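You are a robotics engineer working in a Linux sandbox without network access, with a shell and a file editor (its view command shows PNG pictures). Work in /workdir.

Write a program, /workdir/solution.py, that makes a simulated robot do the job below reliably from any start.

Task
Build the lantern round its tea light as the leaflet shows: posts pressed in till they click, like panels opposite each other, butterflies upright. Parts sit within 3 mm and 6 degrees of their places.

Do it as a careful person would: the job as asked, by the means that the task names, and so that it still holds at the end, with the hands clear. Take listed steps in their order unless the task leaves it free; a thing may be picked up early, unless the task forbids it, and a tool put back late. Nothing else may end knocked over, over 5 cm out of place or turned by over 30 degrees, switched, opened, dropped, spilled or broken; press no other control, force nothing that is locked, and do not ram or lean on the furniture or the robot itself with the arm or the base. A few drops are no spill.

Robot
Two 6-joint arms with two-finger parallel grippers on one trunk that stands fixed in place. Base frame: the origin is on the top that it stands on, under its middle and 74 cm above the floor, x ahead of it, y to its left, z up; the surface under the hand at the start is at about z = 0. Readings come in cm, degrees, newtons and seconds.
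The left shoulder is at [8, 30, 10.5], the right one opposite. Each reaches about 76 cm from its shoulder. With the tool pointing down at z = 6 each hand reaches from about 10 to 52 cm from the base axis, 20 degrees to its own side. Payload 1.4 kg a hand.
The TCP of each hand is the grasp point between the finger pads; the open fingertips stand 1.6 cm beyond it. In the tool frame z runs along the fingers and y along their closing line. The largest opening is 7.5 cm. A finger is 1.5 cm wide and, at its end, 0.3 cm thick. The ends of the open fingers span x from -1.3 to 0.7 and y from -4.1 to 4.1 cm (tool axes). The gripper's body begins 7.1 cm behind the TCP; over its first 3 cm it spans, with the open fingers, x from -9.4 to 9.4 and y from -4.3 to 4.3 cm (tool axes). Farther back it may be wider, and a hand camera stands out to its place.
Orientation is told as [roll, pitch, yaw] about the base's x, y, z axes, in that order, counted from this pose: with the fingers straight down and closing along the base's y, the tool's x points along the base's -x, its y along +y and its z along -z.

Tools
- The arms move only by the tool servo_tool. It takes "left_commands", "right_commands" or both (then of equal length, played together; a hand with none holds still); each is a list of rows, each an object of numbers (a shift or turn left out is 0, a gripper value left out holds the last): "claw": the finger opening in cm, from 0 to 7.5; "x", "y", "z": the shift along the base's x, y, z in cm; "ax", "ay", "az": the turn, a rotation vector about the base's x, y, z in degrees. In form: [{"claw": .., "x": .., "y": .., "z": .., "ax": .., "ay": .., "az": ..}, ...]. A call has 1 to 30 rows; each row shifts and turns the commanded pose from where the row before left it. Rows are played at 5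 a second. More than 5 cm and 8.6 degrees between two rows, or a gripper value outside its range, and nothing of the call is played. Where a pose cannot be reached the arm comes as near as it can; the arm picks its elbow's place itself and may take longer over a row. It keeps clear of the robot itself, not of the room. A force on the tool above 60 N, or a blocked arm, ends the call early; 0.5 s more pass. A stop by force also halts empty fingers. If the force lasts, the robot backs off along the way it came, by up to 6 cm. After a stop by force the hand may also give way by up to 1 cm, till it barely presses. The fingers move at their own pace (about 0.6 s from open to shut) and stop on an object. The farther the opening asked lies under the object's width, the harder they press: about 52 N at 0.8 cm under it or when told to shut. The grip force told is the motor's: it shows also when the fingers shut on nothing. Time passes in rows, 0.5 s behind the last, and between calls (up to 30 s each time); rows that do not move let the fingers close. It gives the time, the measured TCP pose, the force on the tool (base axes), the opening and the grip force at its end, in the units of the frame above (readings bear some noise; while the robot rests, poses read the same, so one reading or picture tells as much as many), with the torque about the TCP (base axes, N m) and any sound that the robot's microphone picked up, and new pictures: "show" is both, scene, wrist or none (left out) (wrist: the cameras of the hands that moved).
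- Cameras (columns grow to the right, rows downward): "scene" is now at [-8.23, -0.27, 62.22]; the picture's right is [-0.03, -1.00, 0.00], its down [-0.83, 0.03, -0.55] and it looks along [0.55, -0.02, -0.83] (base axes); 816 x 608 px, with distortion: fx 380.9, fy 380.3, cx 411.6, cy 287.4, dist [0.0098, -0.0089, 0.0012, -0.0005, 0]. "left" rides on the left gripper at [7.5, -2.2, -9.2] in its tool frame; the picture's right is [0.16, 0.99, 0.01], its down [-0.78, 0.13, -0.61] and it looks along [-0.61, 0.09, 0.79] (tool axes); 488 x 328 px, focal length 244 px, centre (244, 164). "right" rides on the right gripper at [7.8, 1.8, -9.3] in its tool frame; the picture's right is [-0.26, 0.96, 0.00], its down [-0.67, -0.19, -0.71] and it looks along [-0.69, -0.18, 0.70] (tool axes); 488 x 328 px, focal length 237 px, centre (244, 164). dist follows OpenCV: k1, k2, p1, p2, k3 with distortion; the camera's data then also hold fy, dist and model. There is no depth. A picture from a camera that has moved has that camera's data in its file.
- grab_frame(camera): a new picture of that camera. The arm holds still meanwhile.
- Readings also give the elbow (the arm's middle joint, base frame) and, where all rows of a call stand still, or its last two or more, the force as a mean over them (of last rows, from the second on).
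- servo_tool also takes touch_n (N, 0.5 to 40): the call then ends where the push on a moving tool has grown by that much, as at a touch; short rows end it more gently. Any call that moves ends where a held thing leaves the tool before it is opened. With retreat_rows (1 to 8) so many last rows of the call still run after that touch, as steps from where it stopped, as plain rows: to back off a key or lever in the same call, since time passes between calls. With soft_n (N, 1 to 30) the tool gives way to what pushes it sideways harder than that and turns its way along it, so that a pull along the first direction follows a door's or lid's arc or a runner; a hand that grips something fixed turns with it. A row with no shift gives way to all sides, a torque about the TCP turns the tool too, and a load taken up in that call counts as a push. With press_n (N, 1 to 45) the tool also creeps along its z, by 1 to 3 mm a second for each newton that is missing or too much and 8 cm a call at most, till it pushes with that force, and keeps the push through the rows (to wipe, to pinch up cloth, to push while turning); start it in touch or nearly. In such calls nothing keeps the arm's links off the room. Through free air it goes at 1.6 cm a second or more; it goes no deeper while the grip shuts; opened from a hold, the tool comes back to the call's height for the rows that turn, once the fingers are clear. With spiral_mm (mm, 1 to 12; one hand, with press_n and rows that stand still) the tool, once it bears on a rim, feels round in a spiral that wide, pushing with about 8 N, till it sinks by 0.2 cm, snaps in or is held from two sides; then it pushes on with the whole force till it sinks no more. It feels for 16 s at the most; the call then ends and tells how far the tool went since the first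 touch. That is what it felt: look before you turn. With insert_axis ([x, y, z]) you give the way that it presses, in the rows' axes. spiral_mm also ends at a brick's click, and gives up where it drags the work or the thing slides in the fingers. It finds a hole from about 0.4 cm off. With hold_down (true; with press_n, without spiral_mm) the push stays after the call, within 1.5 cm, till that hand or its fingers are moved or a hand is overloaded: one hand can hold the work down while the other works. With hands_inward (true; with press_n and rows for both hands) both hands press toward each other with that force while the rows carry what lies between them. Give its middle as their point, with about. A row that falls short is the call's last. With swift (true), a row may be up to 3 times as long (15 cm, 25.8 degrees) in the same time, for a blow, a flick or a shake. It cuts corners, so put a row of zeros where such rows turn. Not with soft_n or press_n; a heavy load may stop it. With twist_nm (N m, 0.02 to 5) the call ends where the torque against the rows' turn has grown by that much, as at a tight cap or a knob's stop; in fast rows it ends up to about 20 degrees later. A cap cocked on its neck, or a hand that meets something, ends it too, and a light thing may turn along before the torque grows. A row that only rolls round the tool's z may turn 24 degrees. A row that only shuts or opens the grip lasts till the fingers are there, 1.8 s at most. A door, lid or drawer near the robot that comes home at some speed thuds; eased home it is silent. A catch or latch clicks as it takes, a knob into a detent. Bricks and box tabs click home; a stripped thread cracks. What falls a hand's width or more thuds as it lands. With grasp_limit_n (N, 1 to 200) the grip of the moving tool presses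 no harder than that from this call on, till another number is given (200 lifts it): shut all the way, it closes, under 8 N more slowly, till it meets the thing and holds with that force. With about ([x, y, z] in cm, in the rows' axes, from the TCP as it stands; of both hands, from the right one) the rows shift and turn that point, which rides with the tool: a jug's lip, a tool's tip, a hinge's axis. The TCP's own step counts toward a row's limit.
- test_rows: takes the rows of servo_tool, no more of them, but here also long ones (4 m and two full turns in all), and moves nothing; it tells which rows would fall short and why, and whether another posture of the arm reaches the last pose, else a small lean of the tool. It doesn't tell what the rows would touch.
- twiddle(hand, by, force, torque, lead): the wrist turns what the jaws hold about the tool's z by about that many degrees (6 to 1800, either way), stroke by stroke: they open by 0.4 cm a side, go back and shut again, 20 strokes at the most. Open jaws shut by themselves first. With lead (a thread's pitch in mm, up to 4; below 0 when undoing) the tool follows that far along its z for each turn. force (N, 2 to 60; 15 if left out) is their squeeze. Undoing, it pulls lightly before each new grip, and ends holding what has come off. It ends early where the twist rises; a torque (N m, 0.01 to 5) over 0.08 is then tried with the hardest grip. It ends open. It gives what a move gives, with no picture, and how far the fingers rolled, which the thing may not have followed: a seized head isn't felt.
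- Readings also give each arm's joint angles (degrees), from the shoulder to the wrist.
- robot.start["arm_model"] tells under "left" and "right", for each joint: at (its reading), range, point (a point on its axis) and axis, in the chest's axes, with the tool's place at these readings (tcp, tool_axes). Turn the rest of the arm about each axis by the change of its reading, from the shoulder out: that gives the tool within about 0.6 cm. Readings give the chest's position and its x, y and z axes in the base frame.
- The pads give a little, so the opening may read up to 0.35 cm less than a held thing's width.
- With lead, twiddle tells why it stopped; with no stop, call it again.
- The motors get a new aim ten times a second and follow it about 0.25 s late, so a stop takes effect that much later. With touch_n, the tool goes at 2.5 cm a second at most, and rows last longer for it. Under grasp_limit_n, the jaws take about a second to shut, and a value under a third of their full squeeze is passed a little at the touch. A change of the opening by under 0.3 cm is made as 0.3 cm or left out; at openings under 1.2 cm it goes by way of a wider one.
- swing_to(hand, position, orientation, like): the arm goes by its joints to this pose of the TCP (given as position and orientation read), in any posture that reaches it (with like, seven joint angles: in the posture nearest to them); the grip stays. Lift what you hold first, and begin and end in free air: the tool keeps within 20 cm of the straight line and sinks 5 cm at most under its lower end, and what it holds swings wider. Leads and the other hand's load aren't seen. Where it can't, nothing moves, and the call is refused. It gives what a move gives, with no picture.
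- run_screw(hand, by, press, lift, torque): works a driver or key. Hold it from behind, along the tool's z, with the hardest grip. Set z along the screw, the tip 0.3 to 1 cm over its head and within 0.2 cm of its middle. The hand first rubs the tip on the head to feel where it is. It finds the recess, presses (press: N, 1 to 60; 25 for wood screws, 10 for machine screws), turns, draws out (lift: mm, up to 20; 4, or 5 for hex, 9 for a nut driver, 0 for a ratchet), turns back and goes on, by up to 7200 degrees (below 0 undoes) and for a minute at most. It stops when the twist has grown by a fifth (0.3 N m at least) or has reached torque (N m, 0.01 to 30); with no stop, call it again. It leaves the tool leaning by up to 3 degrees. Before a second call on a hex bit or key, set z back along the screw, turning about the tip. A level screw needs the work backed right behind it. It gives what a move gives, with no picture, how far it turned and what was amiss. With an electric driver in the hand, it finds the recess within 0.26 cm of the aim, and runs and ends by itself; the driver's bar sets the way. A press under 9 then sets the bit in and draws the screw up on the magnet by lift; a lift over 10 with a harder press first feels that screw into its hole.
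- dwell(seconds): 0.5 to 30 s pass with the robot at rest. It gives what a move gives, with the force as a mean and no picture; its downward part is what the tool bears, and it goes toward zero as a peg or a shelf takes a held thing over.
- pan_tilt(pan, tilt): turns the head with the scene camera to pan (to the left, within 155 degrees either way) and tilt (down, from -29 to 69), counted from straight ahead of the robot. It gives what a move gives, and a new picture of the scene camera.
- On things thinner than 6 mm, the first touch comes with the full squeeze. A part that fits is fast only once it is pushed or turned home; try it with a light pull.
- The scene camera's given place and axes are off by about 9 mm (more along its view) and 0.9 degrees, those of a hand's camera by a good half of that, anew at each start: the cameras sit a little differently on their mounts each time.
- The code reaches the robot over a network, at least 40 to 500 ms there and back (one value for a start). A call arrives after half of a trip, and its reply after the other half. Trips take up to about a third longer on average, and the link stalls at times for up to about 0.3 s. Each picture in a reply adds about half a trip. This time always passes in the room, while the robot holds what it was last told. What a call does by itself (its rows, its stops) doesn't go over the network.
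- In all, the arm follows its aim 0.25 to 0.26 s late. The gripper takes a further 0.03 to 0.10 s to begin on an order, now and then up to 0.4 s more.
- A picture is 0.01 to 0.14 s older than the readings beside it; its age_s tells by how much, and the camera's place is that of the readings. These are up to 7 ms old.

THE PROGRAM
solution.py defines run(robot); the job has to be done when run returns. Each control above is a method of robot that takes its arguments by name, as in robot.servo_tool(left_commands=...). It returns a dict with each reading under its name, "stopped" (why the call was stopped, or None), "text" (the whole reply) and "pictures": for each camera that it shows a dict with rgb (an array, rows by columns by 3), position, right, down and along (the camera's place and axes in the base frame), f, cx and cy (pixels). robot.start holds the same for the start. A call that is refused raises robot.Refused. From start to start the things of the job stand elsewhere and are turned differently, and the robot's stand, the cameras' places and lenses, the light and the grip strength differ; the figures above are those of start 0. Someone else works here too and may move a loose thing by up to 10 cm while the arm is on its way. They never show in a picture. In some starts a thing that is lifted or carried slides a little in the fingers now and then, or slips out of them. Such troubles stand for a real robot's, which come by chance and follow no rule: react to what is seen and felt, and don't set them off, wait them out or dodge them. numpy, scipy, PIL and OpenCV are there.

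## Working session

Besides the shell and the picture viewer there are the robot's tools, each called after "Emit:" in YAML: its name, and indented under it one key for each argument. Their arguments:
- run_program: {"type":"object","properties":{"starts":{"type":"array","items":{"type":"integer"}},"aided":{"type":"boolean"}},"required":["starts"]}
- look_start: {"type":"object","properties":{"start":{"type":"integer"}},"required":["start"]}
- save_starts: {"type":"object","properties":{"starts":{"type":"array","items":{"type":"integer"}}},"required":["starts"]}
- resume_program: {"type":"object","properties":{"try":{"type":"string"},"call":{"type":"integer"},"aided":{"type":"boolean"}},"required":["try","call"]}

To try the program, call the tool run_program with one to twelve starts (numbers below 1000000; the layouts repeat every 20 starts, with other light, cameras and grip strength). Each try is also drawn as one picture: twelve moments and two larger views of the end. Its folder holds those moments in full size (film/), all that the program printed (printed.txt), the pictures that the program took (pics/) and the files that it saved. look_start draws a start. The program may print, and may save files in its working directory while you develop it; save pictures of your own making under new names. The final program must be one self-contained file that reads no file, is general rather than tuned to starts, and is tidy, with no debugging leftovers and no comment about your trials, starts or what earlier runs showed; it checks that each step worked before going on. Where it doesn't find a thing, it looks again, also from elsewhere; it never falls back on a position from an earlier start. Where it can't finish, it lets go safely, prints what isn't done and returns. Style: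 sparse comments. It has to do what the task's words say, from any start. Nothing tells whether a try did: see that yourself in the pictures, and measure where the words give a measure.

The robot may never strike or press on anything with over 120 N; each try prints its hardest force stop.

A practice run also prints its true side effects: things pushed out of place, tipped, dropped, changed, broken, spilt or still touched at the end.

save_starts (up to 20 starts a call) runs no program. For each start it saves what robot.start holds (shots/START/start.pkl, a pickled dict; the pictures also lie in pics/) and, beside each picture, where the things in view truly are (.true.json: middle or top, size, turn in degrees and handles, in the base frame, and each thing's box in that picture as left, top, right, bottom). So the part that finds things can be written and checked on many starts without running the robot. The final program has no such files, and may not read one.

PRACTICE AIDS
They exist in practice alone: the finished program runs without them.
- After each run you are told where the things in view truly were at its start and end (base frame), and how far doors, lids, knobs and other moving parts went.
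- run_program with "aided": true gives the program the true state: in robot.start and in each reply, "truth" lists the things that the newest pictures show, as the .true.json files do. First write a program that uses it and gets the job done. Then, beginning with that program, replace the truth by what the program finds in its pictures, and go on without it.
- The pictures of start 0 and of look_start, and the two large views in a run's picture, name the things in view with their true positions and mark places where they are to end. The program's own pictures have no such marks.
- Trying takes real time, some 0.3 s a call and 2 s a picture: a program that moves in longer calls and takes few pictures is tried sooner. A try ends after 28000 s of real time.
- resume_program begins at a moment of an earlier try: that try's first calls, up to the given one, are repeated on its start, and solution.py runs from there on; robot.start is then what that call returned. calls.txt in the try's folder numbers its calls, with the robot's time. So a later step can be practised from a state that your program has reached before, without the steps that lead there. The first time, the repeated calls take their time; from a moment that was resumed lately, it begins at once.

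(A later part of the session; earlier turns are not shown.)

```bash
cd /workdir && sed -n 420,803p src/job.py
```

```text
        return norm(gap(goal() @ foot, arm.tool @ foot)[:2]) < 0.2

    def dip(self, arm, part, depth, enough):
        """Nods the part down till its depth is enough or it bears on something."""
        rate = -arm.rates((self.hold @ part.foot)[:3, 3])[2, 1]
        for extra in (1.3, 1.8, 1.8, 1.8, 1.8):
            before = depth()
            angle = max(part.dip - before, 0.1) / rate + extra
            arm.nod([*np.linspace(1.2, angle, 4), angle, angle])
            if depth() > enough or (extra > 1.3 and depth() < before + 0.15):
                return

    def enter(self, arm, part, seat):
        """Brings the part through the mouth of its seat, feeling round where it does not go in at once.

        Touch tells what the picture cannot: how far along the line of sight a post's peg is.
        So a post that has moved in the fingers first sounds the base beside its socket.
        """
        mouth, post = shift(Z * part.rise * part.k) @ seat @ part.foot, isinstance(part, Post)
        beside = mouth @ shift(-0.7 * Y * np.sign(mouth[:3, 1] @ mouth[:3, 3]))
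        felt = np.eye(4) if part.lying else self.grasp
        bias, floor, misses, sure = np.zeros(3), 0.0, 0, True

        def depth():
            return (self.lantern.T @ mouth - arm.tool @ self.hold @ part.foot)[2, 3] - floor

        for _ in range(14):
            if not sure:
                self.inspect(arm, part)
            sounding = post and norm(((self.hold - felt) @ part.foot)[:3, 3]) > 0.2
            rate = arm.rates((self.hold @ part.foot)[:3, 3])[:3, 1]
            feel = rot(Z * 137.5 * misses)[0] * 0.05 * np.sqrt(max(0, misses - 1))
            off = 0.6 * rate / rate[2] if sounding else 0.25 * rate / rate[2] + bias + feel
            sure = self.hover(arm, part, shift(off @ self.lantern.T[:3, :3]) @ (beside if sounding else mouth))
            trace("HOVER", sure, sounding, 10 * gap(inv(self.lantern.T @ mouth) @ arm.tool @ self.hold @ part.foot, np.eye(4)))
            if sure:
                self.dip(arm, part, depth, 1.5 if sounding else part.bite + 0.05)
                sure = self.watch(arm, part)
                trace("SOUND" if sounding else "DIP", part.name, misses, 10 * gap(inv(self.lantern.T @ mouth) @ arm.tool @ self.hold @ part.foot, np.eye(4)), arm.force)
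                if sounding and sure:
                    floor, felt, misses = floor + depth() - 0.05, self.hold, 0
                elif not sounding and depth() > part.bite:
                    if self.press(arm, part, shift(-Z * floor) @ seat) if post else self.lower(arm, part, seat):
                        return
                    felt, sure = np.eye(4), sure and not post
                if post and abs(depth()) < 0.4:
                    ray = (arm.tool @ (self.hold @ part.foot - arm.model.mount))[:3, 3]
                    bias = -(floor + depth()) * ray / ray[2]
                misses += 1
                sure = sure and misses % 3 > 0
            arm.relax()
            arm.line(shift(Z * max(0.3, depth() + 0.6)) @ arm.tool)
        raise Failed(f"the {part.name} does not go in")

    def press(self, arm, part, seat):
        """Presses a post in; tells whether it clicked, or else is seen to be so deep that it stands by itself."""
        part.clicked = self.click(arm, (self.hold @ part.foot)[:3, 3], (arm.tool @ self.hold - seat)[2, 3])
        if not part.clicked:
            view = arm.look()
            part.T = view.tool @ self.hold
            self.hang(arm, part.T @ shift(Z * part.held().slide(view)))
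            trace("UNCLICKED", self.slid, (part.T - seat)[2, 3])
        return part.clicked or (part.T - seat)[2, 3] < 0.35

    def lower(self, arm, part, seat):
        """Slides the part down in stages, as far as the hand has room; tells whether it got far enough."""
        def left():
            return (arm.tool @ self.hold - self.lantern.T @ seat)[2, 3]

        T, boxes, openings = self.lantern.T @ seat @ inv(self.hold), self.obstacles(arm), (part.width, part.opening)
        early = next((z for z in part.glides if arm.room(arm.reach(shift(Z * z) @ T), boxes, openings, False) > 0.2),
                     part.glides[-1])
        for height in np.linspace(left(), early or -0.35, int(abs(left() - early) / 1.6) + 2)[1:]:
            arm.line(shift(Z * height) @ T)
            trace("lower", height, left(), arm.force)
            if left() > max(height, -0.2) + 0.6:
                return left() < part.glides[-1] / 2
        return True

    def click(self, arm, point, travel):
        """Pushes ever harder till the fingers slip or the part is heard to snap in; tells whether it was."""
        q, level = arm.reach(shift(-Z * travel) @ arm.tool), apply(arm.tool, point)[2] - travel
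        for force in range(6, 55, 6):
            if arm.clicked or apply(arm.tool, point)[2] < level - 0.4 - 0.02 * force or not arm.bear(q, point, force):
                break
        arm.relax()
        return arm.clicked

    def push_down(self, part, seat):
        """Presses a standing part home with the shut fingertips; tells whether it clicked."""
        top, tip, ways = part.T[:3, 3], np.array([0.45, 0, 1.6]), []
        for arm, turn, lean in product(self.arms, (0, 40, -40), (4, 10, 18, 26, 34)):
            T = upright(top + Z * 0.3, arm.bearing(top) + turn) @ pinch([0, 0, 0], lean, tip)
            cost = self.strain(arm, [T, shift(Z * 1.5) @ T], self.obstacles(arm, part), [0])
            if cost < np.inf:
                cost += 3 * arm.hampered(T, tip) + lean / 15 + abs(turn) / 80 + (arm is not self.busy)
                ways.append((cost, arm, T))
        if not ways:
            return False
        _, arm, T = min(ways, key=first)
        self.engage(arm)
        arm.grip(0)
        arm.travel(shift(Z * 1.2) @ T, self.obstacles(arm))
        for _ in range(2):
            arm.look()
            arm.trim(T, tip, (0.05, 0.05, 0.12, 2, 2, 3))
        arm.heard = ""
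        arm.nod(TOUCH)
        self.click(arm, tip, apply(arm.tool, tip)[2] - seat[2, 3])
        arm.line(shift(Z * 1.5) @ T)
        return arm.clicked

    def seated(self, arm, part, seat):
        """Measures the part against its place, from up to three sides."""
        views, needed = [], 1 + isinstance(part, TeaLight)
        model = part.held() if isinstance(part, TeaLight) else part
        for turn in (None, 40, -40, 0):
            views.append(arm.look() if turn is None else self.close_up(part.T[:3, 3] - Z * 2, 24, turn, arm))
            self.track(views[-1])
            place = self.lantern.T @ seat
            fit = model.fit(views[-needed:], place, self.boxes(part, 0.05), part.play)
            off = gap(inv(place) @ fit.T, np.eye(4))
            off[2] = max(off[2], 0)
            trace("SEATED", part.name, turn, fit.share, fit.count, off)
            if len(views) >= needed and part.convinces(fit, views[0]) and norm(off[:3]) < 0.28 and norm(off[3:]) < 5:
                return True
        return False

    def stations(self, giver, lying, grip):
        """Poses in which the giver can hold the part out in free air, the easiest for both arms first."""
        taker, part, ways = self.other(giver), lying.part, []
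        places = product((18, 26, 34), range(-20, 21, 8), (9, 13, 17))
        for (x, y, z), yaw, slope in product(places, range(0, 360, 20), (90, 70, 50)):
            T = pose(rot(Z * yaw) @ rot(-Y * slope), [x, y, z])
            free = joint_room(giver.model.joints(T @ grip))
            if free > 7:
                grips = [T @ lying.standing @ turn @ poised(pinch(-Z, 15)) for turn in part.alike]
                free = min(free, 18, max(joint_room(taker.model.joints(G)) for G in grips))
                if free > 5:
                    ways.append((abs(y) / 8 - free - slope / 10, T))
        boxes = self.obstacles(giver, lying, later=True)
        for _, T in sorted(ways, key=first):
            if min(giver.room(giver.reach(T @ grip), boxes, [lying.opening], False),
                   clearance(apply(T, lying.outline()), boxes).min()) > 2:
                yield T

    def picks(self, lying, grips):
        """The ways to pick a lying part up (cost, arm, turn and grip), the easiest first."""
        ways, level = [], lying.T[2, 3] - lying.height + 0.3
        for giver in self.arms:
            boxes = above(self.obstacles(giver, lying, later=True), level)
            for turn, (effort, grip) in product(lying.alike, grips):
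                poses = [lying.T @ turn @ shift(Z * z) @ grip for z in (0, lying.lift)]
                ways.append((effort + self.strain(giver, poses, boxes, [lying.opening]), giver, turn, grip))
        return sorted((way for way in ways if way[0] < np.inf), key=first)

    def plan_offer(self, lying, seat):
        """The arm, turn and grip that pick a lying part up, and its pose for the hand-over, if there is one."""
        part, picks = lying.part, self.picks(lying, lying.grips())
        resorts = picks or self.picks(lying, lying.odd_grips(self.boxes(lying)))
        if not resorts:
            raise Failed(f"the {lying.name} lies where it cannot be picked up")
        tried, best = [], (np.inf, *resorts[0][1:], None)
        for cost, giver, turn, grip in picks:
            tried.append((giver, grip[1, 1] > 0))
            if tried.count(tried[-1]) in (1, 3, 6) and cost + 4 < best[0]:
                for station in islice(self.stations(giver, lying, grip), 0, 18, 3):
                    part.T = station @ lying.standing
                    giving = giver.boxes(giver.reach(station @ grip), lying.width)
                    taking = self.plan(part, seat, [self.other(giver)], giving)[0]
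                    best = min(best, (cost + taking, giver, turn, grip, station), key=first)
        return best[1:]

    def retrieve(self, part, seat):
        """Finds a part that has fallen over; unless it leans steeply, one hand holds it out for the other."""
        lying = part.lying = part.lying or part.fallen()
        if part.origin is None:
            part.origin = part.T
        for arm in self.arms:
            if not arm.model.ready:
                self.engage(arm)
        guises = (lying, part) if isinstance(part, Post) else (lying,)
        if self.find_loose(*guises) is part:
            return
        for turn in (-35, 35):
            view = self.close_up(lying.T[:3, 3], 23, turn)
            if lying.confirm(view, self.standing(0.05)):
                lying.sighting = view
        part.T, part.spread, part.sighting = lying.T @ lying.standing, (0.5, 0.5, 0.2, 4, 4, 4), None
        self.forget(lying)
        if self.plan(part, seat)[0] < np.inf:
            self.things.append(part)
            return
        self.things.append(lying)
        giver, turn, grip, station = self.plan_offer(lying, seat)
        lying.T = lying.T @ turn
        self.engage(giver)
        self.take(giver, lying, grip)
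        if station is None:
            self.set_down(giver, lying)
            raise Failed(f"the {lying.name} could not be handed over as it lay")
        trace("OFFER", giver.hand, round(grip[1, 1]), round(np.degrees(np.arcsin(grip[0, 2]))), station[:3, 3], round(np.degrees(np.arcsin(station[2, 0]))))
        giver.travel(station @ inv(self.hold), self.obstacles(giver))
        part.T = giver.tool @ self.hold @ lying.standing
        self.things.append(part)
        self.held, giver.offers = None, lying
        for turn in (0, 40, -40):
            view = self.close_up(part.T[:3, 3], 18, turn)
            if part.spot(view, 2, self.standing(0.05)):
                part.sighting = view
                return
        raise Failed(f"the {part.name} is not to be seen in the other hand")

    def release(self, giver):
        giver.grip(giver.offers.opening)
        giver.offers, giver.load = None, np.zeros((0, 3))
        if joint_room(giver.model.joints(giver.tool @ shift(-Z * 3))) > 1:
            giver.line(giver.tool @ shift(-Z * 3))
        giver.travel(giver.parking, self.obstacles(giver) + self.busy.boxes())

    def source(self, parts):
        """Those of the parts that a close look finds in the rack or the lantern, as they stand now."""
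        parts = [part for part in parts if part in self.rack.parts + self.lantern.parts]
        for turn in (0, 0, 40, -40) * bool(parts):
            middle = np.mean([part.T[:3, 3] for part in parts], 0)
            view = self.close_up(middle, 21, turn, None if turn else self.busy)
            found = [part for part in parts if part.spot(view, part.span, self.boxes(part, 0.05))]
            if found:
                return found
            if parts[0].origin is None:
                self.find_rack()
        return []

    def fetch(self, parts, seat):
        found = self.source(parts)
        if not found:
            self.forget(parts[0])
            if isinstance(parts[0], (Post, Panel)):
                self.retrieve(parts[0], seat)
            else:
                self.find_loose(parts[0])
        self.take(*self.choose(found or parts[:1], seat))

    def put(self, arm, part, seat):
        """Brings the held part home and lets go; gives the seat, turned as the part is."""
        self.inspect(arm, part)
        seat = self.facing(arm, part, inv(self.hold), seat)[1]
        self.enter(arm, part, seat)
        self.placed, part.T = part, self.lantern.T @ seat
        self.lantern.parts.append(part)
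        self.let_go(arm, part)
        return seat

    def finish(self, arm, part, seat):
        """Makes sure that the part is home; one that lies amiss is left to be taken again."""
        seated = self.seated(arm, part, seat)
        if isinstance(part, Post):
            if seated and not part.clicked:
                part.clicked = self.push_down(part, seat)
                if not part.clicked:
                    raise Failed("the post did not click")
            seated = part.clicked
        if not seated:
            self.placed = None
            raise Failed(f"the {part.name} is not in its place")

    def back_off(self, seat=None):
        """Notes where a part that has slipped out is likeliest to be, and brings the hands back to a plain state."""
        arm, part = self.busy, self.held
        arm.relax()
        if part and arm.opening < 0.3 * part.width:
            self.held, arm.load = None, np.zeros((0, 3))
            if isinstance(part, Lying):
                self.things.append(part)
            elif seat is not None and norm((arm.tool @ self.hold - self.lantern.T @ seat)[:2, 3]) < 4:
                self.placed, part.T = part, self.lantern.T @ seat
                self.lantern.parts.append(part)
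            elif isinstance(part, (Post, Panel)):
                part.T = part.origin
                self.rack.parts.append(part)
        for _ in range(6):
            higher = shift(Z * 2) @ arm.tool
            if arm.room(arm.q, [*self.boxes(), TABLE]) > 1.2 or joint_room(arm.model.joints(higher)) < 1:
                break
            arm.line(higher)
        for giver in self.arms:
            if giver.offers:
                self.engage(giver)
                self.forget(giver.offers.part)
                self.held, giver.offers = giver.offers, None
                return self.back_off()
        if isinstance(self.held, Lying):
            self.set_down(arm, self.held)

    def build_in(self, parts, seat):
        """Builds one of the parts in, and takes the work up again where something goes wrong."""
        self.placed = None
        for attempt in range(13):
            try:
                if attempt:
                    self.back_off(seat)
                if self.held and attempt % 4 == 3:
                    self.set_down(self.busy, self.held, self.held.origin)
                if not self.held and not self.placed:
                    fresh = [part for part in parts if part.origin is None]
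                    stray = [part for part in parts if part.origin is not None]
                    self.fetch(fresh or stray if attempt % 3 == 2 else stray[-1:] or fresh, seat)
                if self.held:
                    seat = self.put(self.busy, self.held, seat)
                return self.finish(self.busy, self.placed, seat)
            except Exception as trouble:
                trace("TROUBLE", trouble, "" if isinstance(trouble, Failed) else __import__("traceback").format_exc())
                reason = str(trouble)
        raise Failed(reason)

    def panel_steps(self):
        """Gives each panel its side, like ones opposite, as suits the arms best."""
        panels = sorted(self.rack.parts, key=lambda part: part.colour != "teal")
        sides = [upright([0, 0, 0], yaw) @ shift(np.array([0, SOCKET, BASE_TOP + Panel.height]) * self.lantern.k)
                 for yaw in (0, 90, 180, 270)]
        costs = np.array([[min(99, self.plan(panel, side)[0]) for side in sides] for panel in panels])
        orders = [np.array([a, a + 2, a + b, a + b + 2]) % 4 for a in range(4) for b in (1, 3)]
        order = min(orders, key=lambda order: np.sum(costs[range(4), order] ** 2))
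        return [([panel], sides[k]) for panel, k in zip(panels, order)]

    def steps(self):
        k = self.lantern.k
        yield [self.tea_light], shift(Z * (BASE_TOP + TeaLight.height) * k)
        sockets = [shift((corner * SOCKET + Z * POST_TOP) * k) for corner in CORNERS]
        posts = [part for part in self.rack.parts if isinstance(part, Post)]
        for socket in sorted(sockets, key=lambda T: -norm((self.lantern.T @ T)[:2, 3] - [0, 20])):
            yield [post for post in posts if post not in self.lantern.parts], socket
        yield from self.panel_steps()
        yield [self.roof], shift(Z * (POST_TOP - Roof.rise + Roof.height) * k)

    def build(self, to_do):
        self.survey()
        for parts, seat in self.steps():
            self.build_in(parts, seat)
            to_do.remove(parts[0].name)
            trace("DONE", parts[0].name, self.busy.reply["t"])

    def set_down(self, arm, part, *places):
        """Sets the held part down at one of the places, or else on a free spot."""
        grip, boxes = inv(self.hold), above(self.obstacles(arm), 0)
        spots = [MIDDLE + [x, y * arm.side, part.height + 0.1] for y in range(-6, 36, 6) for x in (-12, -6, 2, 10)]
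        free = [upright(spot, arm.bearing(spot) + turn) for spot in spots for turn in (0, 80, -80)
                if clearance(spot[None] * [1, 1, 0], boxes)[0] > 7]
        for part.T in (*places, *free):
            if self.strain(arm, [part.T @ grip, shift(Z * part.lift) @ part.T @ grip], boxes, [part.opening]) < np.inf:
                break
        arm.travel(shift(Z * part.lift) @ part.T @ grip, self.obstacles(arm))
        for height in (1.9, 1.3):
            arm.look()
            arm.trim(shift(Z * height) @ part.T @ grip, (self.hold @ part.foot)[:3, 3], part.leeway)
        arm.line(part.T @ grip, 0.3)
        (self.rack.parts if isinstance(part, (Post, Panel)) else self.things).append(part)
        self.let_go(arm, part)

    def leave(self):
        if self.busy:
            self.back_off()
            if self.held:
                self.set_down(self.busy, self.held, self.held.origin)
            self.park(self.busy)


def run(robot):
    to_do = ["tea light"] + ["post"] * 4 + ["teal panel"] * 2 + ["purple panel"] * 2 + ["roof"]
    builder = None
    try:
        builder = Builder(robot)
        builder.build(to_do)
    except Exception as trouble:
        trace(__import__("traceback").format_exc())
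        print(f"Stopped: {trouble}. Not built in: {', '.join(to_do)}.")
    try:
        if builder:
            builder.leave()
    except Exception as trouble:
        trace(__import__("traceback").format_exc())
        print(f"The hands are not cleared away: {trouble}.")
    if not to_do:
        print("The lantern is built.")
```

```bash
cd /workdir && cat src/arm.py src/dev.py src/drop3.py
```

```text
# ---------------------------------------------------------------- moving an arm

MAST = [([0, 0, 0], [5.7, 5.7, 4]), ([0, 0, 0], [4, 4, 11]), ([-8, 0, 30], [10, 4, 36])]


class Failed(Exception):
    """A step that did not work."""


@lru_cache(None)
def hand_points(*openings):
    points = []
    for z in (1.6, 1.0, 0.4, -0.3, -1.1, -2, -3, -4.2, -5.6):
        back = -0.45 - 0.87 * (1.6 - z)
        thick = np.interp(z, [-5, -1.24, 1.6], [2.3, 0.73, 0.28])
        points += [[x, s * (opening / 2 + y), z] for x in np.linspace(back, 0.55, 2 + int(-back))
                   for y in (0, thick) for s in (1, -1) for opening in openings]
    return np.vstack([points, box_points([9.4, 4.3, 0], 1.5) - Z * 7.1,
                      box_points([10.2, 5, 1.2], 3.5) + [0.8, 0, -11.3]])


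class Arm:
    """Drives one arm by its joints, allowing for their friction."""

    DRAG = np.array([0.35, 0.75, 0.9, 0.7, 0.7, 0.7])
    BREAKAWAY = np.array([1.2, 1.7, 1.9, 1.2, 1.0, 1.3])
    YIELD = np.array([0.45, 0.8, 0.8, 0.45, 0.45, 0.45])
    STIFFNESS = np.array([80.0, 80, 80, 10, 10, 10])
    SUBSETS = (np.arange(1, 64)[:, None] >> np.arange(6)) % 2 > 0

    def __init__(self, robot, hand, mat):
        self.robot, self.hand, self.side, self.mat = robot, hand, SIDE[hand], mat
        read = read_pose(robot.start, hand)
        self.lens = View(robot.grab_frame(camera=hand)["pictures"][hand])
        self.model = Calibration(self.side, inv(read) @ self.lens.told)
        self.q = self.aim = inverse(self.side, read)
        self.lead = np.outer([-1, 1], self.DRAG)
        self.breakaway = np.outer([1, 1], self.BREAKAWAY)
        self.claw = 7.5
        self.load = np.zeros((0, 3))
        self.offers = None
        self.drift = np.inf
        self.refused = []
        self.heard = ""
        self.note(robot.start)

    @property
    def tool(self):
        return self.model.tool(self.q)

    @property
    def parking(self):
        return self.model.stand @ tool_pose([26, 44 * self.side, 17], 30 * self.side, 12)

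    @property
    def parked(self):
        return self.model.joints(self.parking)

    @property
    def mast(self):
        return [(self.model.stand @ shift(at), half) for at, half in MAST]

    @property
    def clicked(self):
        return "snap" in self.heard or "click" in self.heard

    @property
    def slack(self):
        """The command that leaves every joint where it is."""
        return self.q + self.lead.mean(0)

    def bearing(self, point):
        return np.degrees(np.arctan2(point[1] - 30 * self.side, point[0] - 6))

    def rates(self, point, q=None):
        """How a point of the tool moves and turns with each joint."""
        q = self.q if q is None else q
        return (carry(self.model.tool(q)[:3, :3] @ point) @ np.kron(np.eye(2), self.model.stand[:3, :3])
                @ jacobian(self.side, q + self.model.x[:6]))

    def frames(self, points, margin):
        """Whether points given in the tool's frame fall within the hand camera's picture."""
        self.lens.T = self.model.mount
        return self.lens.inside(self.lens.project(points), margin).all()

    def note(self, reply, way=()):
        q = inverse(self.side, read_pose(reply, self.hand))
        q = np.delete(reply[self.hand + "_joint angles"], 2) if q is None else q
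        for step in np.diff([self.q, *way[:-1], q], axis=0):
            self.model.moved(step)
        self.q, self.reply = q, reply
        self.opening = reply[self.hand + "_opening"]
        self.force = np.array(reply.get(self.hand + "_mean force", reply[self.hand + "_force"]))
        self.heard += reply["text"].lower()

    def play(self, aims, way=(), **options):
        """Plays joint commands, a row each (more where one is too long); tells whether all ran."""
        rows, steps = [], []
        for a, b in zip([self.aim, *aims], aims):
            g = gap(forward(self.side, b), forward(self.side, a))
            n = int(max(norm(g[:3]) / 4.5, norm(g[3:]) / 8)) + 1
            between = np.linspace(a, b, n + 1)
            for p, q in zip(between, between[1:]):
                g = gap(forward(self.side, q), forward(self.side, p))
                rows.append(dict(zip(("x", "y", "z", "ax", "ay", "az", "claw"), map(float, [*g, self.claw]))))
                steps.append(q)
        for k in range(0, len(rows), 30):
            reply = self.robot.servo_tool(**{self.hand + "_commands": rows[k:k + 30]}, **options)
            short = re.search(r"out of reach.*?row (\d+)", reply["text"])
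            if reply["stopped"] or short:
                trace("STOP", reply["stopped"], short and reply["text"][short.start():][:170])
                self.note(reply)
                self.aim = self.q if reply["stopped"] else [self.aim, *steps[k:]][int(short[1]) - 1]
                self.refused += [self.q] * bool(short)
                self.drift = np.inf
                return False
            self.aim = steps[k:k + 30][-1]
            self.drift += 1
        self.note(reply, way)
        return True

    def follow(self, way):
        """Goes through the joint angles, each joint's command leading by what its friction takes."""
        way = np.array(way)
        speed = np.diff([self.q, *way], axis=0)
        sense = np.clip(speed / 0.05, -1, 1) * (np.ptp([self.q, *way], axis=0) > 0.25)
        aims = way + self.lead.mean(0) + sense * np.diff(self.lead, axis=0)[0] / 2
        if not self.play([*aims, aims[-1]], way):
            return False
        last = speed[-4:]
        for j in np.nonzero((np.abs(last.sum(0)) > 1.5) & (np.abs(sense[-4:].mean(0)) > 0.99))[0]:
            k = int(last[-1, j] > 0)
            self.lead[k, j] += 0.3 * np.clip(self.aim[j] - self.q[j] - self.lead[k, j], -0.5, 0.5)
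        return True

    def anchor(self):
        """Resets the robot's command, which drifts from aim call by call; for free air only."""
        T = forward(self.side, self.aim)
        angles = Rotation.from_matrix(T[:3, :3] @ DOWN).as_euler("xyz", degrees=True)
        with suppress(self.robot.Refused):
            self.note(self.robot.swing_to(hand=self.hand, position=T[:3, 3].tolist(), orientation=angles.tolist(),
                                          like=np.insert(self.aim, 2, 0).tolist()))
            self.drift = 0

    def room(self, q, boxes, openings=(), laden=True):
        """The least distance between the boxes and the arm with its load."""
        places, _, T = chain(self.side, q + self.model.x[:6])
        hand = np.vstack([hand_points(*openings or [round(max(self.opening, self.claw), 1)])] + [self.load] * laden)
        points = apply(T, hand)
        limbs = np.vstack([np.linspace(places[2], places[3], 7), places[4], apply(T, [-4.4, 0, -12.5])])
        far = clearance(apply(self.model.stand, np.vstack([points, limbs])), boxes)
        far[len(points):] -= 4.5
        trunk = np.vstack([np.linspace(places[1], places[2], 12)[:-2], places[0] - Z * 3, places[0] - Z * 8])
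        body, camera = points[hand[:, 0] < 1.5], apply(T, self.model.told_mount[:3, 3] + [0.3, 0, -2.8])
        return min(far.min(), norm(body[:, None] - trunk).min() - 5.7, norm(camera - trunk).min() - 6.9)

    def boxes(self, q=None, opening=None):
        q, half = self.q if q is None else q, (self.opening if opening is None else opening) / 2
        places, turns, T = chain(self.side, q + self.model.offsets(q))
        boxes = [(T @ shift([0.5, 0, -10]), [10, 4.5, 3]), (T @ shift([-4.4, 0, -15]), [3.5, 3.5, 5]),
                 (T @ pose(rot(Y * 41), [-2.7, 0, -3.3]), [1.5, half + 0.8, 5.2]),
                 (T @ shift([-1.5, 0, -4.8]), [2.1, half + 2.3, 2.4]), (shift(places[0] - Z * 3), [4.3, 4.3, 7.5])]
        for a, b in zip(places[1:4], places[2:5]):
            axes = np.array([unit(b - a), turns[1], np.cross(unit(b - a), turns[1])]).T
            boxes.append((pose(axes, (a + b) / 2), [norm(b - a) / 2 + 3, 4, 5]))
        return [(self.model.stand @ T, np.add(half, 0.5)) for T, half in boxes]

    def spaced(self, stops):
        way = []
        for a, b in zip(stops, stops[1:]):
            g = np.abs(jacobian(self.side, (a + b) / 2) @ (b - a))
            n = int(max(norm(g[:3]) / 2.0, norm(g[3:]) / 6, np.abs(b - a).max() / 6)) + 1
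            way += list(np.linspace(a, b, n + 1)[1:])
        return way

    def route(self, goal, boxes):
        """The shortest of some raised and drawn-in ways that keeps clear of the boxes."""
        ends = [self.room(q, boxes) for q in (self.q, goal)]
        tips = [forward(self.side, q)[:3, 3] for q in (self.q, goal)]
        lifts = [[0, -up - back, 1.2 * back, min(up, 18) * bool(len(self.load)) - 0.3 * back, 0, 0]
                 for up in (0, 6, 13, 22, 34) for back in (0, 12, 25, -15)]
        raised = [np.minimum(q + np.array(lifts), np.maximum(q, HIGH - 2.5)) for q in (self.q, goal)]
        ways = [[self.q, a, b, goal] for a, b in product(*raised)]
        ways.sort(key=lambda w: np.abs(np.diff(w, axis=0))[:, 1:3].sum() + norm(w[1] - w[0]) + norm(w[3] - w[2]))
        best = (-99.0, None)
        for stops in ways:
            if min(map(joint_room, stops[1:3])) < min(2, joint_room(self.q), joint_room(goal)):
                continue
            way, worst = self.spaced([q for q, p in zip(stops, [None] + stops) if p is None or norm(q - p) > 0]), 0.0
            for q in way:
                tip = forward(self.side, q)[:3, 3]
                need = min(2.0, *(end - 0.3 + 0.1 * norm(tip - p) for end, p in zip(ends, tips)))
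                worst = min(worst, self.room(q, boxes) - need)
                if worst < best[0]:
                    break
            if worst >= 0:
                return way
            best = max(best, (worst, way), key=first)
        if best[0] < -1.0:
            raise Failed(f"the {self.hand} arm has no clear way")
        return best[1]

    def reach(self, T):
        q = None if T is None else self.model.joints(T)
        if joint_room(q) < 0.5:
            raise Failed(f"a pose is out of the {self.hand} arm's reach")
        return q

    def travel(self, T, boxes):
        if self.drift > 20:
            self.anchor()
        goal = self.reach(T)
        way = [self.q] + self.route(goal, boxes)
        easing = [goal + (way[-2] - goal) * share for share in (0.45, 0.15, 0)]
        if not self.follow(way[1:-1] + easing):
            raise Failed(f"the {self.hand} arm was stopped on its way")

    def line(self, T, step=0.6):
        start = self.tool
        g = gap(T, start)
        n = int(max(norm(g[:3]) / step, norm(g[3:]) / 3)) + 2
        offset = self.q - self.reach(start) if joint_room(self.q) > 1 else 0
        return self.follow([self.reach(nudge(start, g * k / n)) + offset for k in range(1, n + 1)])

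    def tap(self, dq):
        """Moves joints by a fraction of a degree, with a brief push that just breaks them loose."""
        before, rest, at = self.q, self.slack, ((dq > 0).astype(int), np.arange(6))
        dq = np.clip(dq, -0.8, 0.8)
        push = np.sign(dq) * self.breakaway[at] + dq / self.YIELD
        if not self.play([rest, rest + push, rest + dq, rest + dq]):
            return False
        went = (self.q - before) * np.sign(dq)
        short = np.where(went < 0.025, np.abs(dq) + 0.08, np.abs(dq) - went) * (dq != 0)
        self.breakaway[at] = np.clip(self.breakaway[at] + 0.5 * short / self.YIELD, 0.4, 3.0)
        return True

    def trim(self, T, point, leeway):
        """Taps till the tool's point is as at T, within the leeway (3 shifts, 3 turns)."""
        def expected_miss(dq):
            scatter = 0.08 * self.YIELD * (dq != 0) + 0.15 * np.abs(dq)
            return np.sum((miss - J @ dq) ** 2) + np.sum((J * scatter) ** 2)

        for _ in range(14):
            miss = gap(T @ shift(point), self.tool @ shift(point)) / leeway
            J = self.rates(point) / np.array(leeway)[:, None]
            plans = [np.linalg.solve((J * s).T @ (J * s) + 0.3 * np.eye(6), (J * s).T @ miss) for s in self.SUBSETS]
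            if np.abs(miss).max() < 1 or not self.tap(min(plans, key=expected_miss)):
                return

    def nod(self, angles):
        """Moves the shoulder alone, so that friction holds the other joints exactly where they are."""
        rest = self.slack
        return self.play([rest + np.eye(6)[1] * angle for angle in angles])

    def beyond(self, q, point, force):
        """The command with which the tool's point, held up at q, pushes straight down with that force."""
        torque = -np.degrees(self.rates(point, q)[2]) / 100 * force
        return q + self.lead.mean(0) + np.degrees(torque / self.STIFFNESS)

    def hampered(self, T, point):
        """How far a hard push at T would take the command beyond what the robot allows."""
        aim = self.beyond(self.model.joints(T), point, 48)
        return max(0, 0.5 - self.room(aim, self.mast, [1], False), -joint_room(aim) / 3)

    def bear(self, q, point, force):
        aim = np.clip(q - self.q + self.beyond(self.q, point, force), LOW + 0.3, HIGH - 0.3)
        trace_push(self, force)
        return self.play([*np.linspace(self.aim, aim, 4)[1:], aim, aim])

    def relax(self):
        self.play(list(np.linspace(self.aim, self.slack, 4)[1:]))

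    def grip(self, opening, force=200):
        self.claw = opening
        self.play([self.slack] * 7, grasp_limit_n=force)

    def look(self, landmark=None):
        self.play([self.slack], show="wrist")
        view = View(self.reply["pictures"][self.hand])
        if not self.model.ready and not len(self.load):
            self.model.see_fingers(view, self.opening)
        view.T, view.tool = self.model.mount, np.eye(4)
        view.hidden = hand_mask(view, self.opening)
        self.model.place(view, self.q, self.mat, landmark)
        trace_view(self, view)
        return view




import pickle,time,traceback
np.set_printoptions(linewidth=250,suppress=True,precision=2)
LOG=[];OUT=[None];PUSH=[];JOB=[None]
def trace(*a):
    if OUT[0]: print(*[round(float(x),2) if isinstance(x,(float,np.floating)) else x for x in a],file=OUT[0],flush=True)
_vi=View.__init__
def _init(self,p): _vi(self,p);self.pic=p
View.__init__=_init
_bi=Bench.__init__
def _binit(self,r): JOB[0]=self;_bi(self,r)
Bench.__init__=_binit
def trace_view(arm,v):
    j=JOB[0];th=[(type(t).__name__,t.name,t.T.copy(),t.k,w.name) for w in j.things for t in (w,*w.parts)]
    o=dict(pic=v.pic,T=v.T,things=th,hold=getattr(j,'hold',None),located=v.located)
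    if arm: o.update(hand=arm.hand,mount=arm.model.mount,open=arm.opening,q=arm.q,truth=arm.reply.get('truth'))
    LOG.append(o);trace('view',len(LOG)-1,arm.hand if arm else 'scene',v.located,arm.reply['t'] if arm else '')
def trace_push(arm,f):
    PUSH.append((arm.side,arm.aim,arm.q,arm.force,arm.reply[arm.hand+'_moment'],f))
    trace('push',f,arm.force,arm.tool[:3,3],[l for l in arm.reply['text'].split('\n') if l.startswith('heard')])
_run=run
def run(robot):
    OUT[0]=open('out.txt','w');t=time.process_time()
    try: _run(robot)
    except Exception: trace(traceback.format_exc());print(traceback.format_exc()[-150:])
    finally: trace('cpu',time.process_time()-t);pickle.dump(LOG,open('log.pkl','wb'));pickle.dump(PUSH,open('push.pkl','wb'))
PLAYS=[];_play=Arm.play
def _pl(self,aims,way=(),**o):
    import sys
    q=self.q;r=_play(self,aims,way,**o)
    PLAYS.append((self.side,sys._getframe(1).f_code.co_name,self.reply['t'],q,self.q,np.array(aims[-4:]),self.lead.copy(),self.breakaway.copy(),len(LOG)));return r
Arm.play=_pl
_run2=run
def run(robot):
    _run2(robot);pickle.dump(PLAYS,open('plays.pkl','wb'))


# practice fixture: each post is let fall once, and first picked up by an odd grip
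_insp=Builder.inspect;SEEN=[];RNG=[];ODD=[]
def _inspect(self,arm,part):
    if not RNG: RNG.append(np.random.default_rng(int(abs(self.robot.start['left_position'][0])*1000)))
    if isinstance(part,Post) and part not in SEEN:
        SEEN.append(part)
        if len(SEEN)>1:
            way=arm.route(arm.reach(self.vantage(arm,apply(self.lantern.T,Z*2.9),part.afar)),self.obstacles(arm))
            n=int(RNG[0].integers(len(way)//3,len(way)+1));arm.follow(way[:n])
            arm.claw=part.width+1.2;arm.follow((way+way[::-1])[n:n+4]);arm.grip(0)
            trace('DROPPED',part.name,(arm.tool@self.hold@part.foot)[:3,3]);raise Failed('test drop')
    return _insp(self,arm,part)
Builder.inspect=_inspect
_po=Builder.plan_offer
def _plan(self,lying,seat):
    if lying not in ODD:
        ODD.append(lying);g=[(e+RNG[0].uniform(0,12),G) for e,G in lying.odd_grips(self.boxes(lying)) if abs(G[1,1])<0.95]
        p=self.picks(lying,g[int(RNG[0].integers(7))::7])
        if p: trace('ODD',np.degrees(np.arcsin(p[0][3][[0,2],1])),p[0][3][0,3]);return (*p[0][1:],None)
    return _po(self,lying,seat)
Builder.plan_offer=_plan
_g=Arm.grip
def _grip(self,o,force=200):
    _g(self,o,force)
    if o==0: trace('shut',self.opening)
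Arm.grip=_grip
_steps=Builder.steps
Builder.steps=lambda self: islice(_steps(self),5)
```

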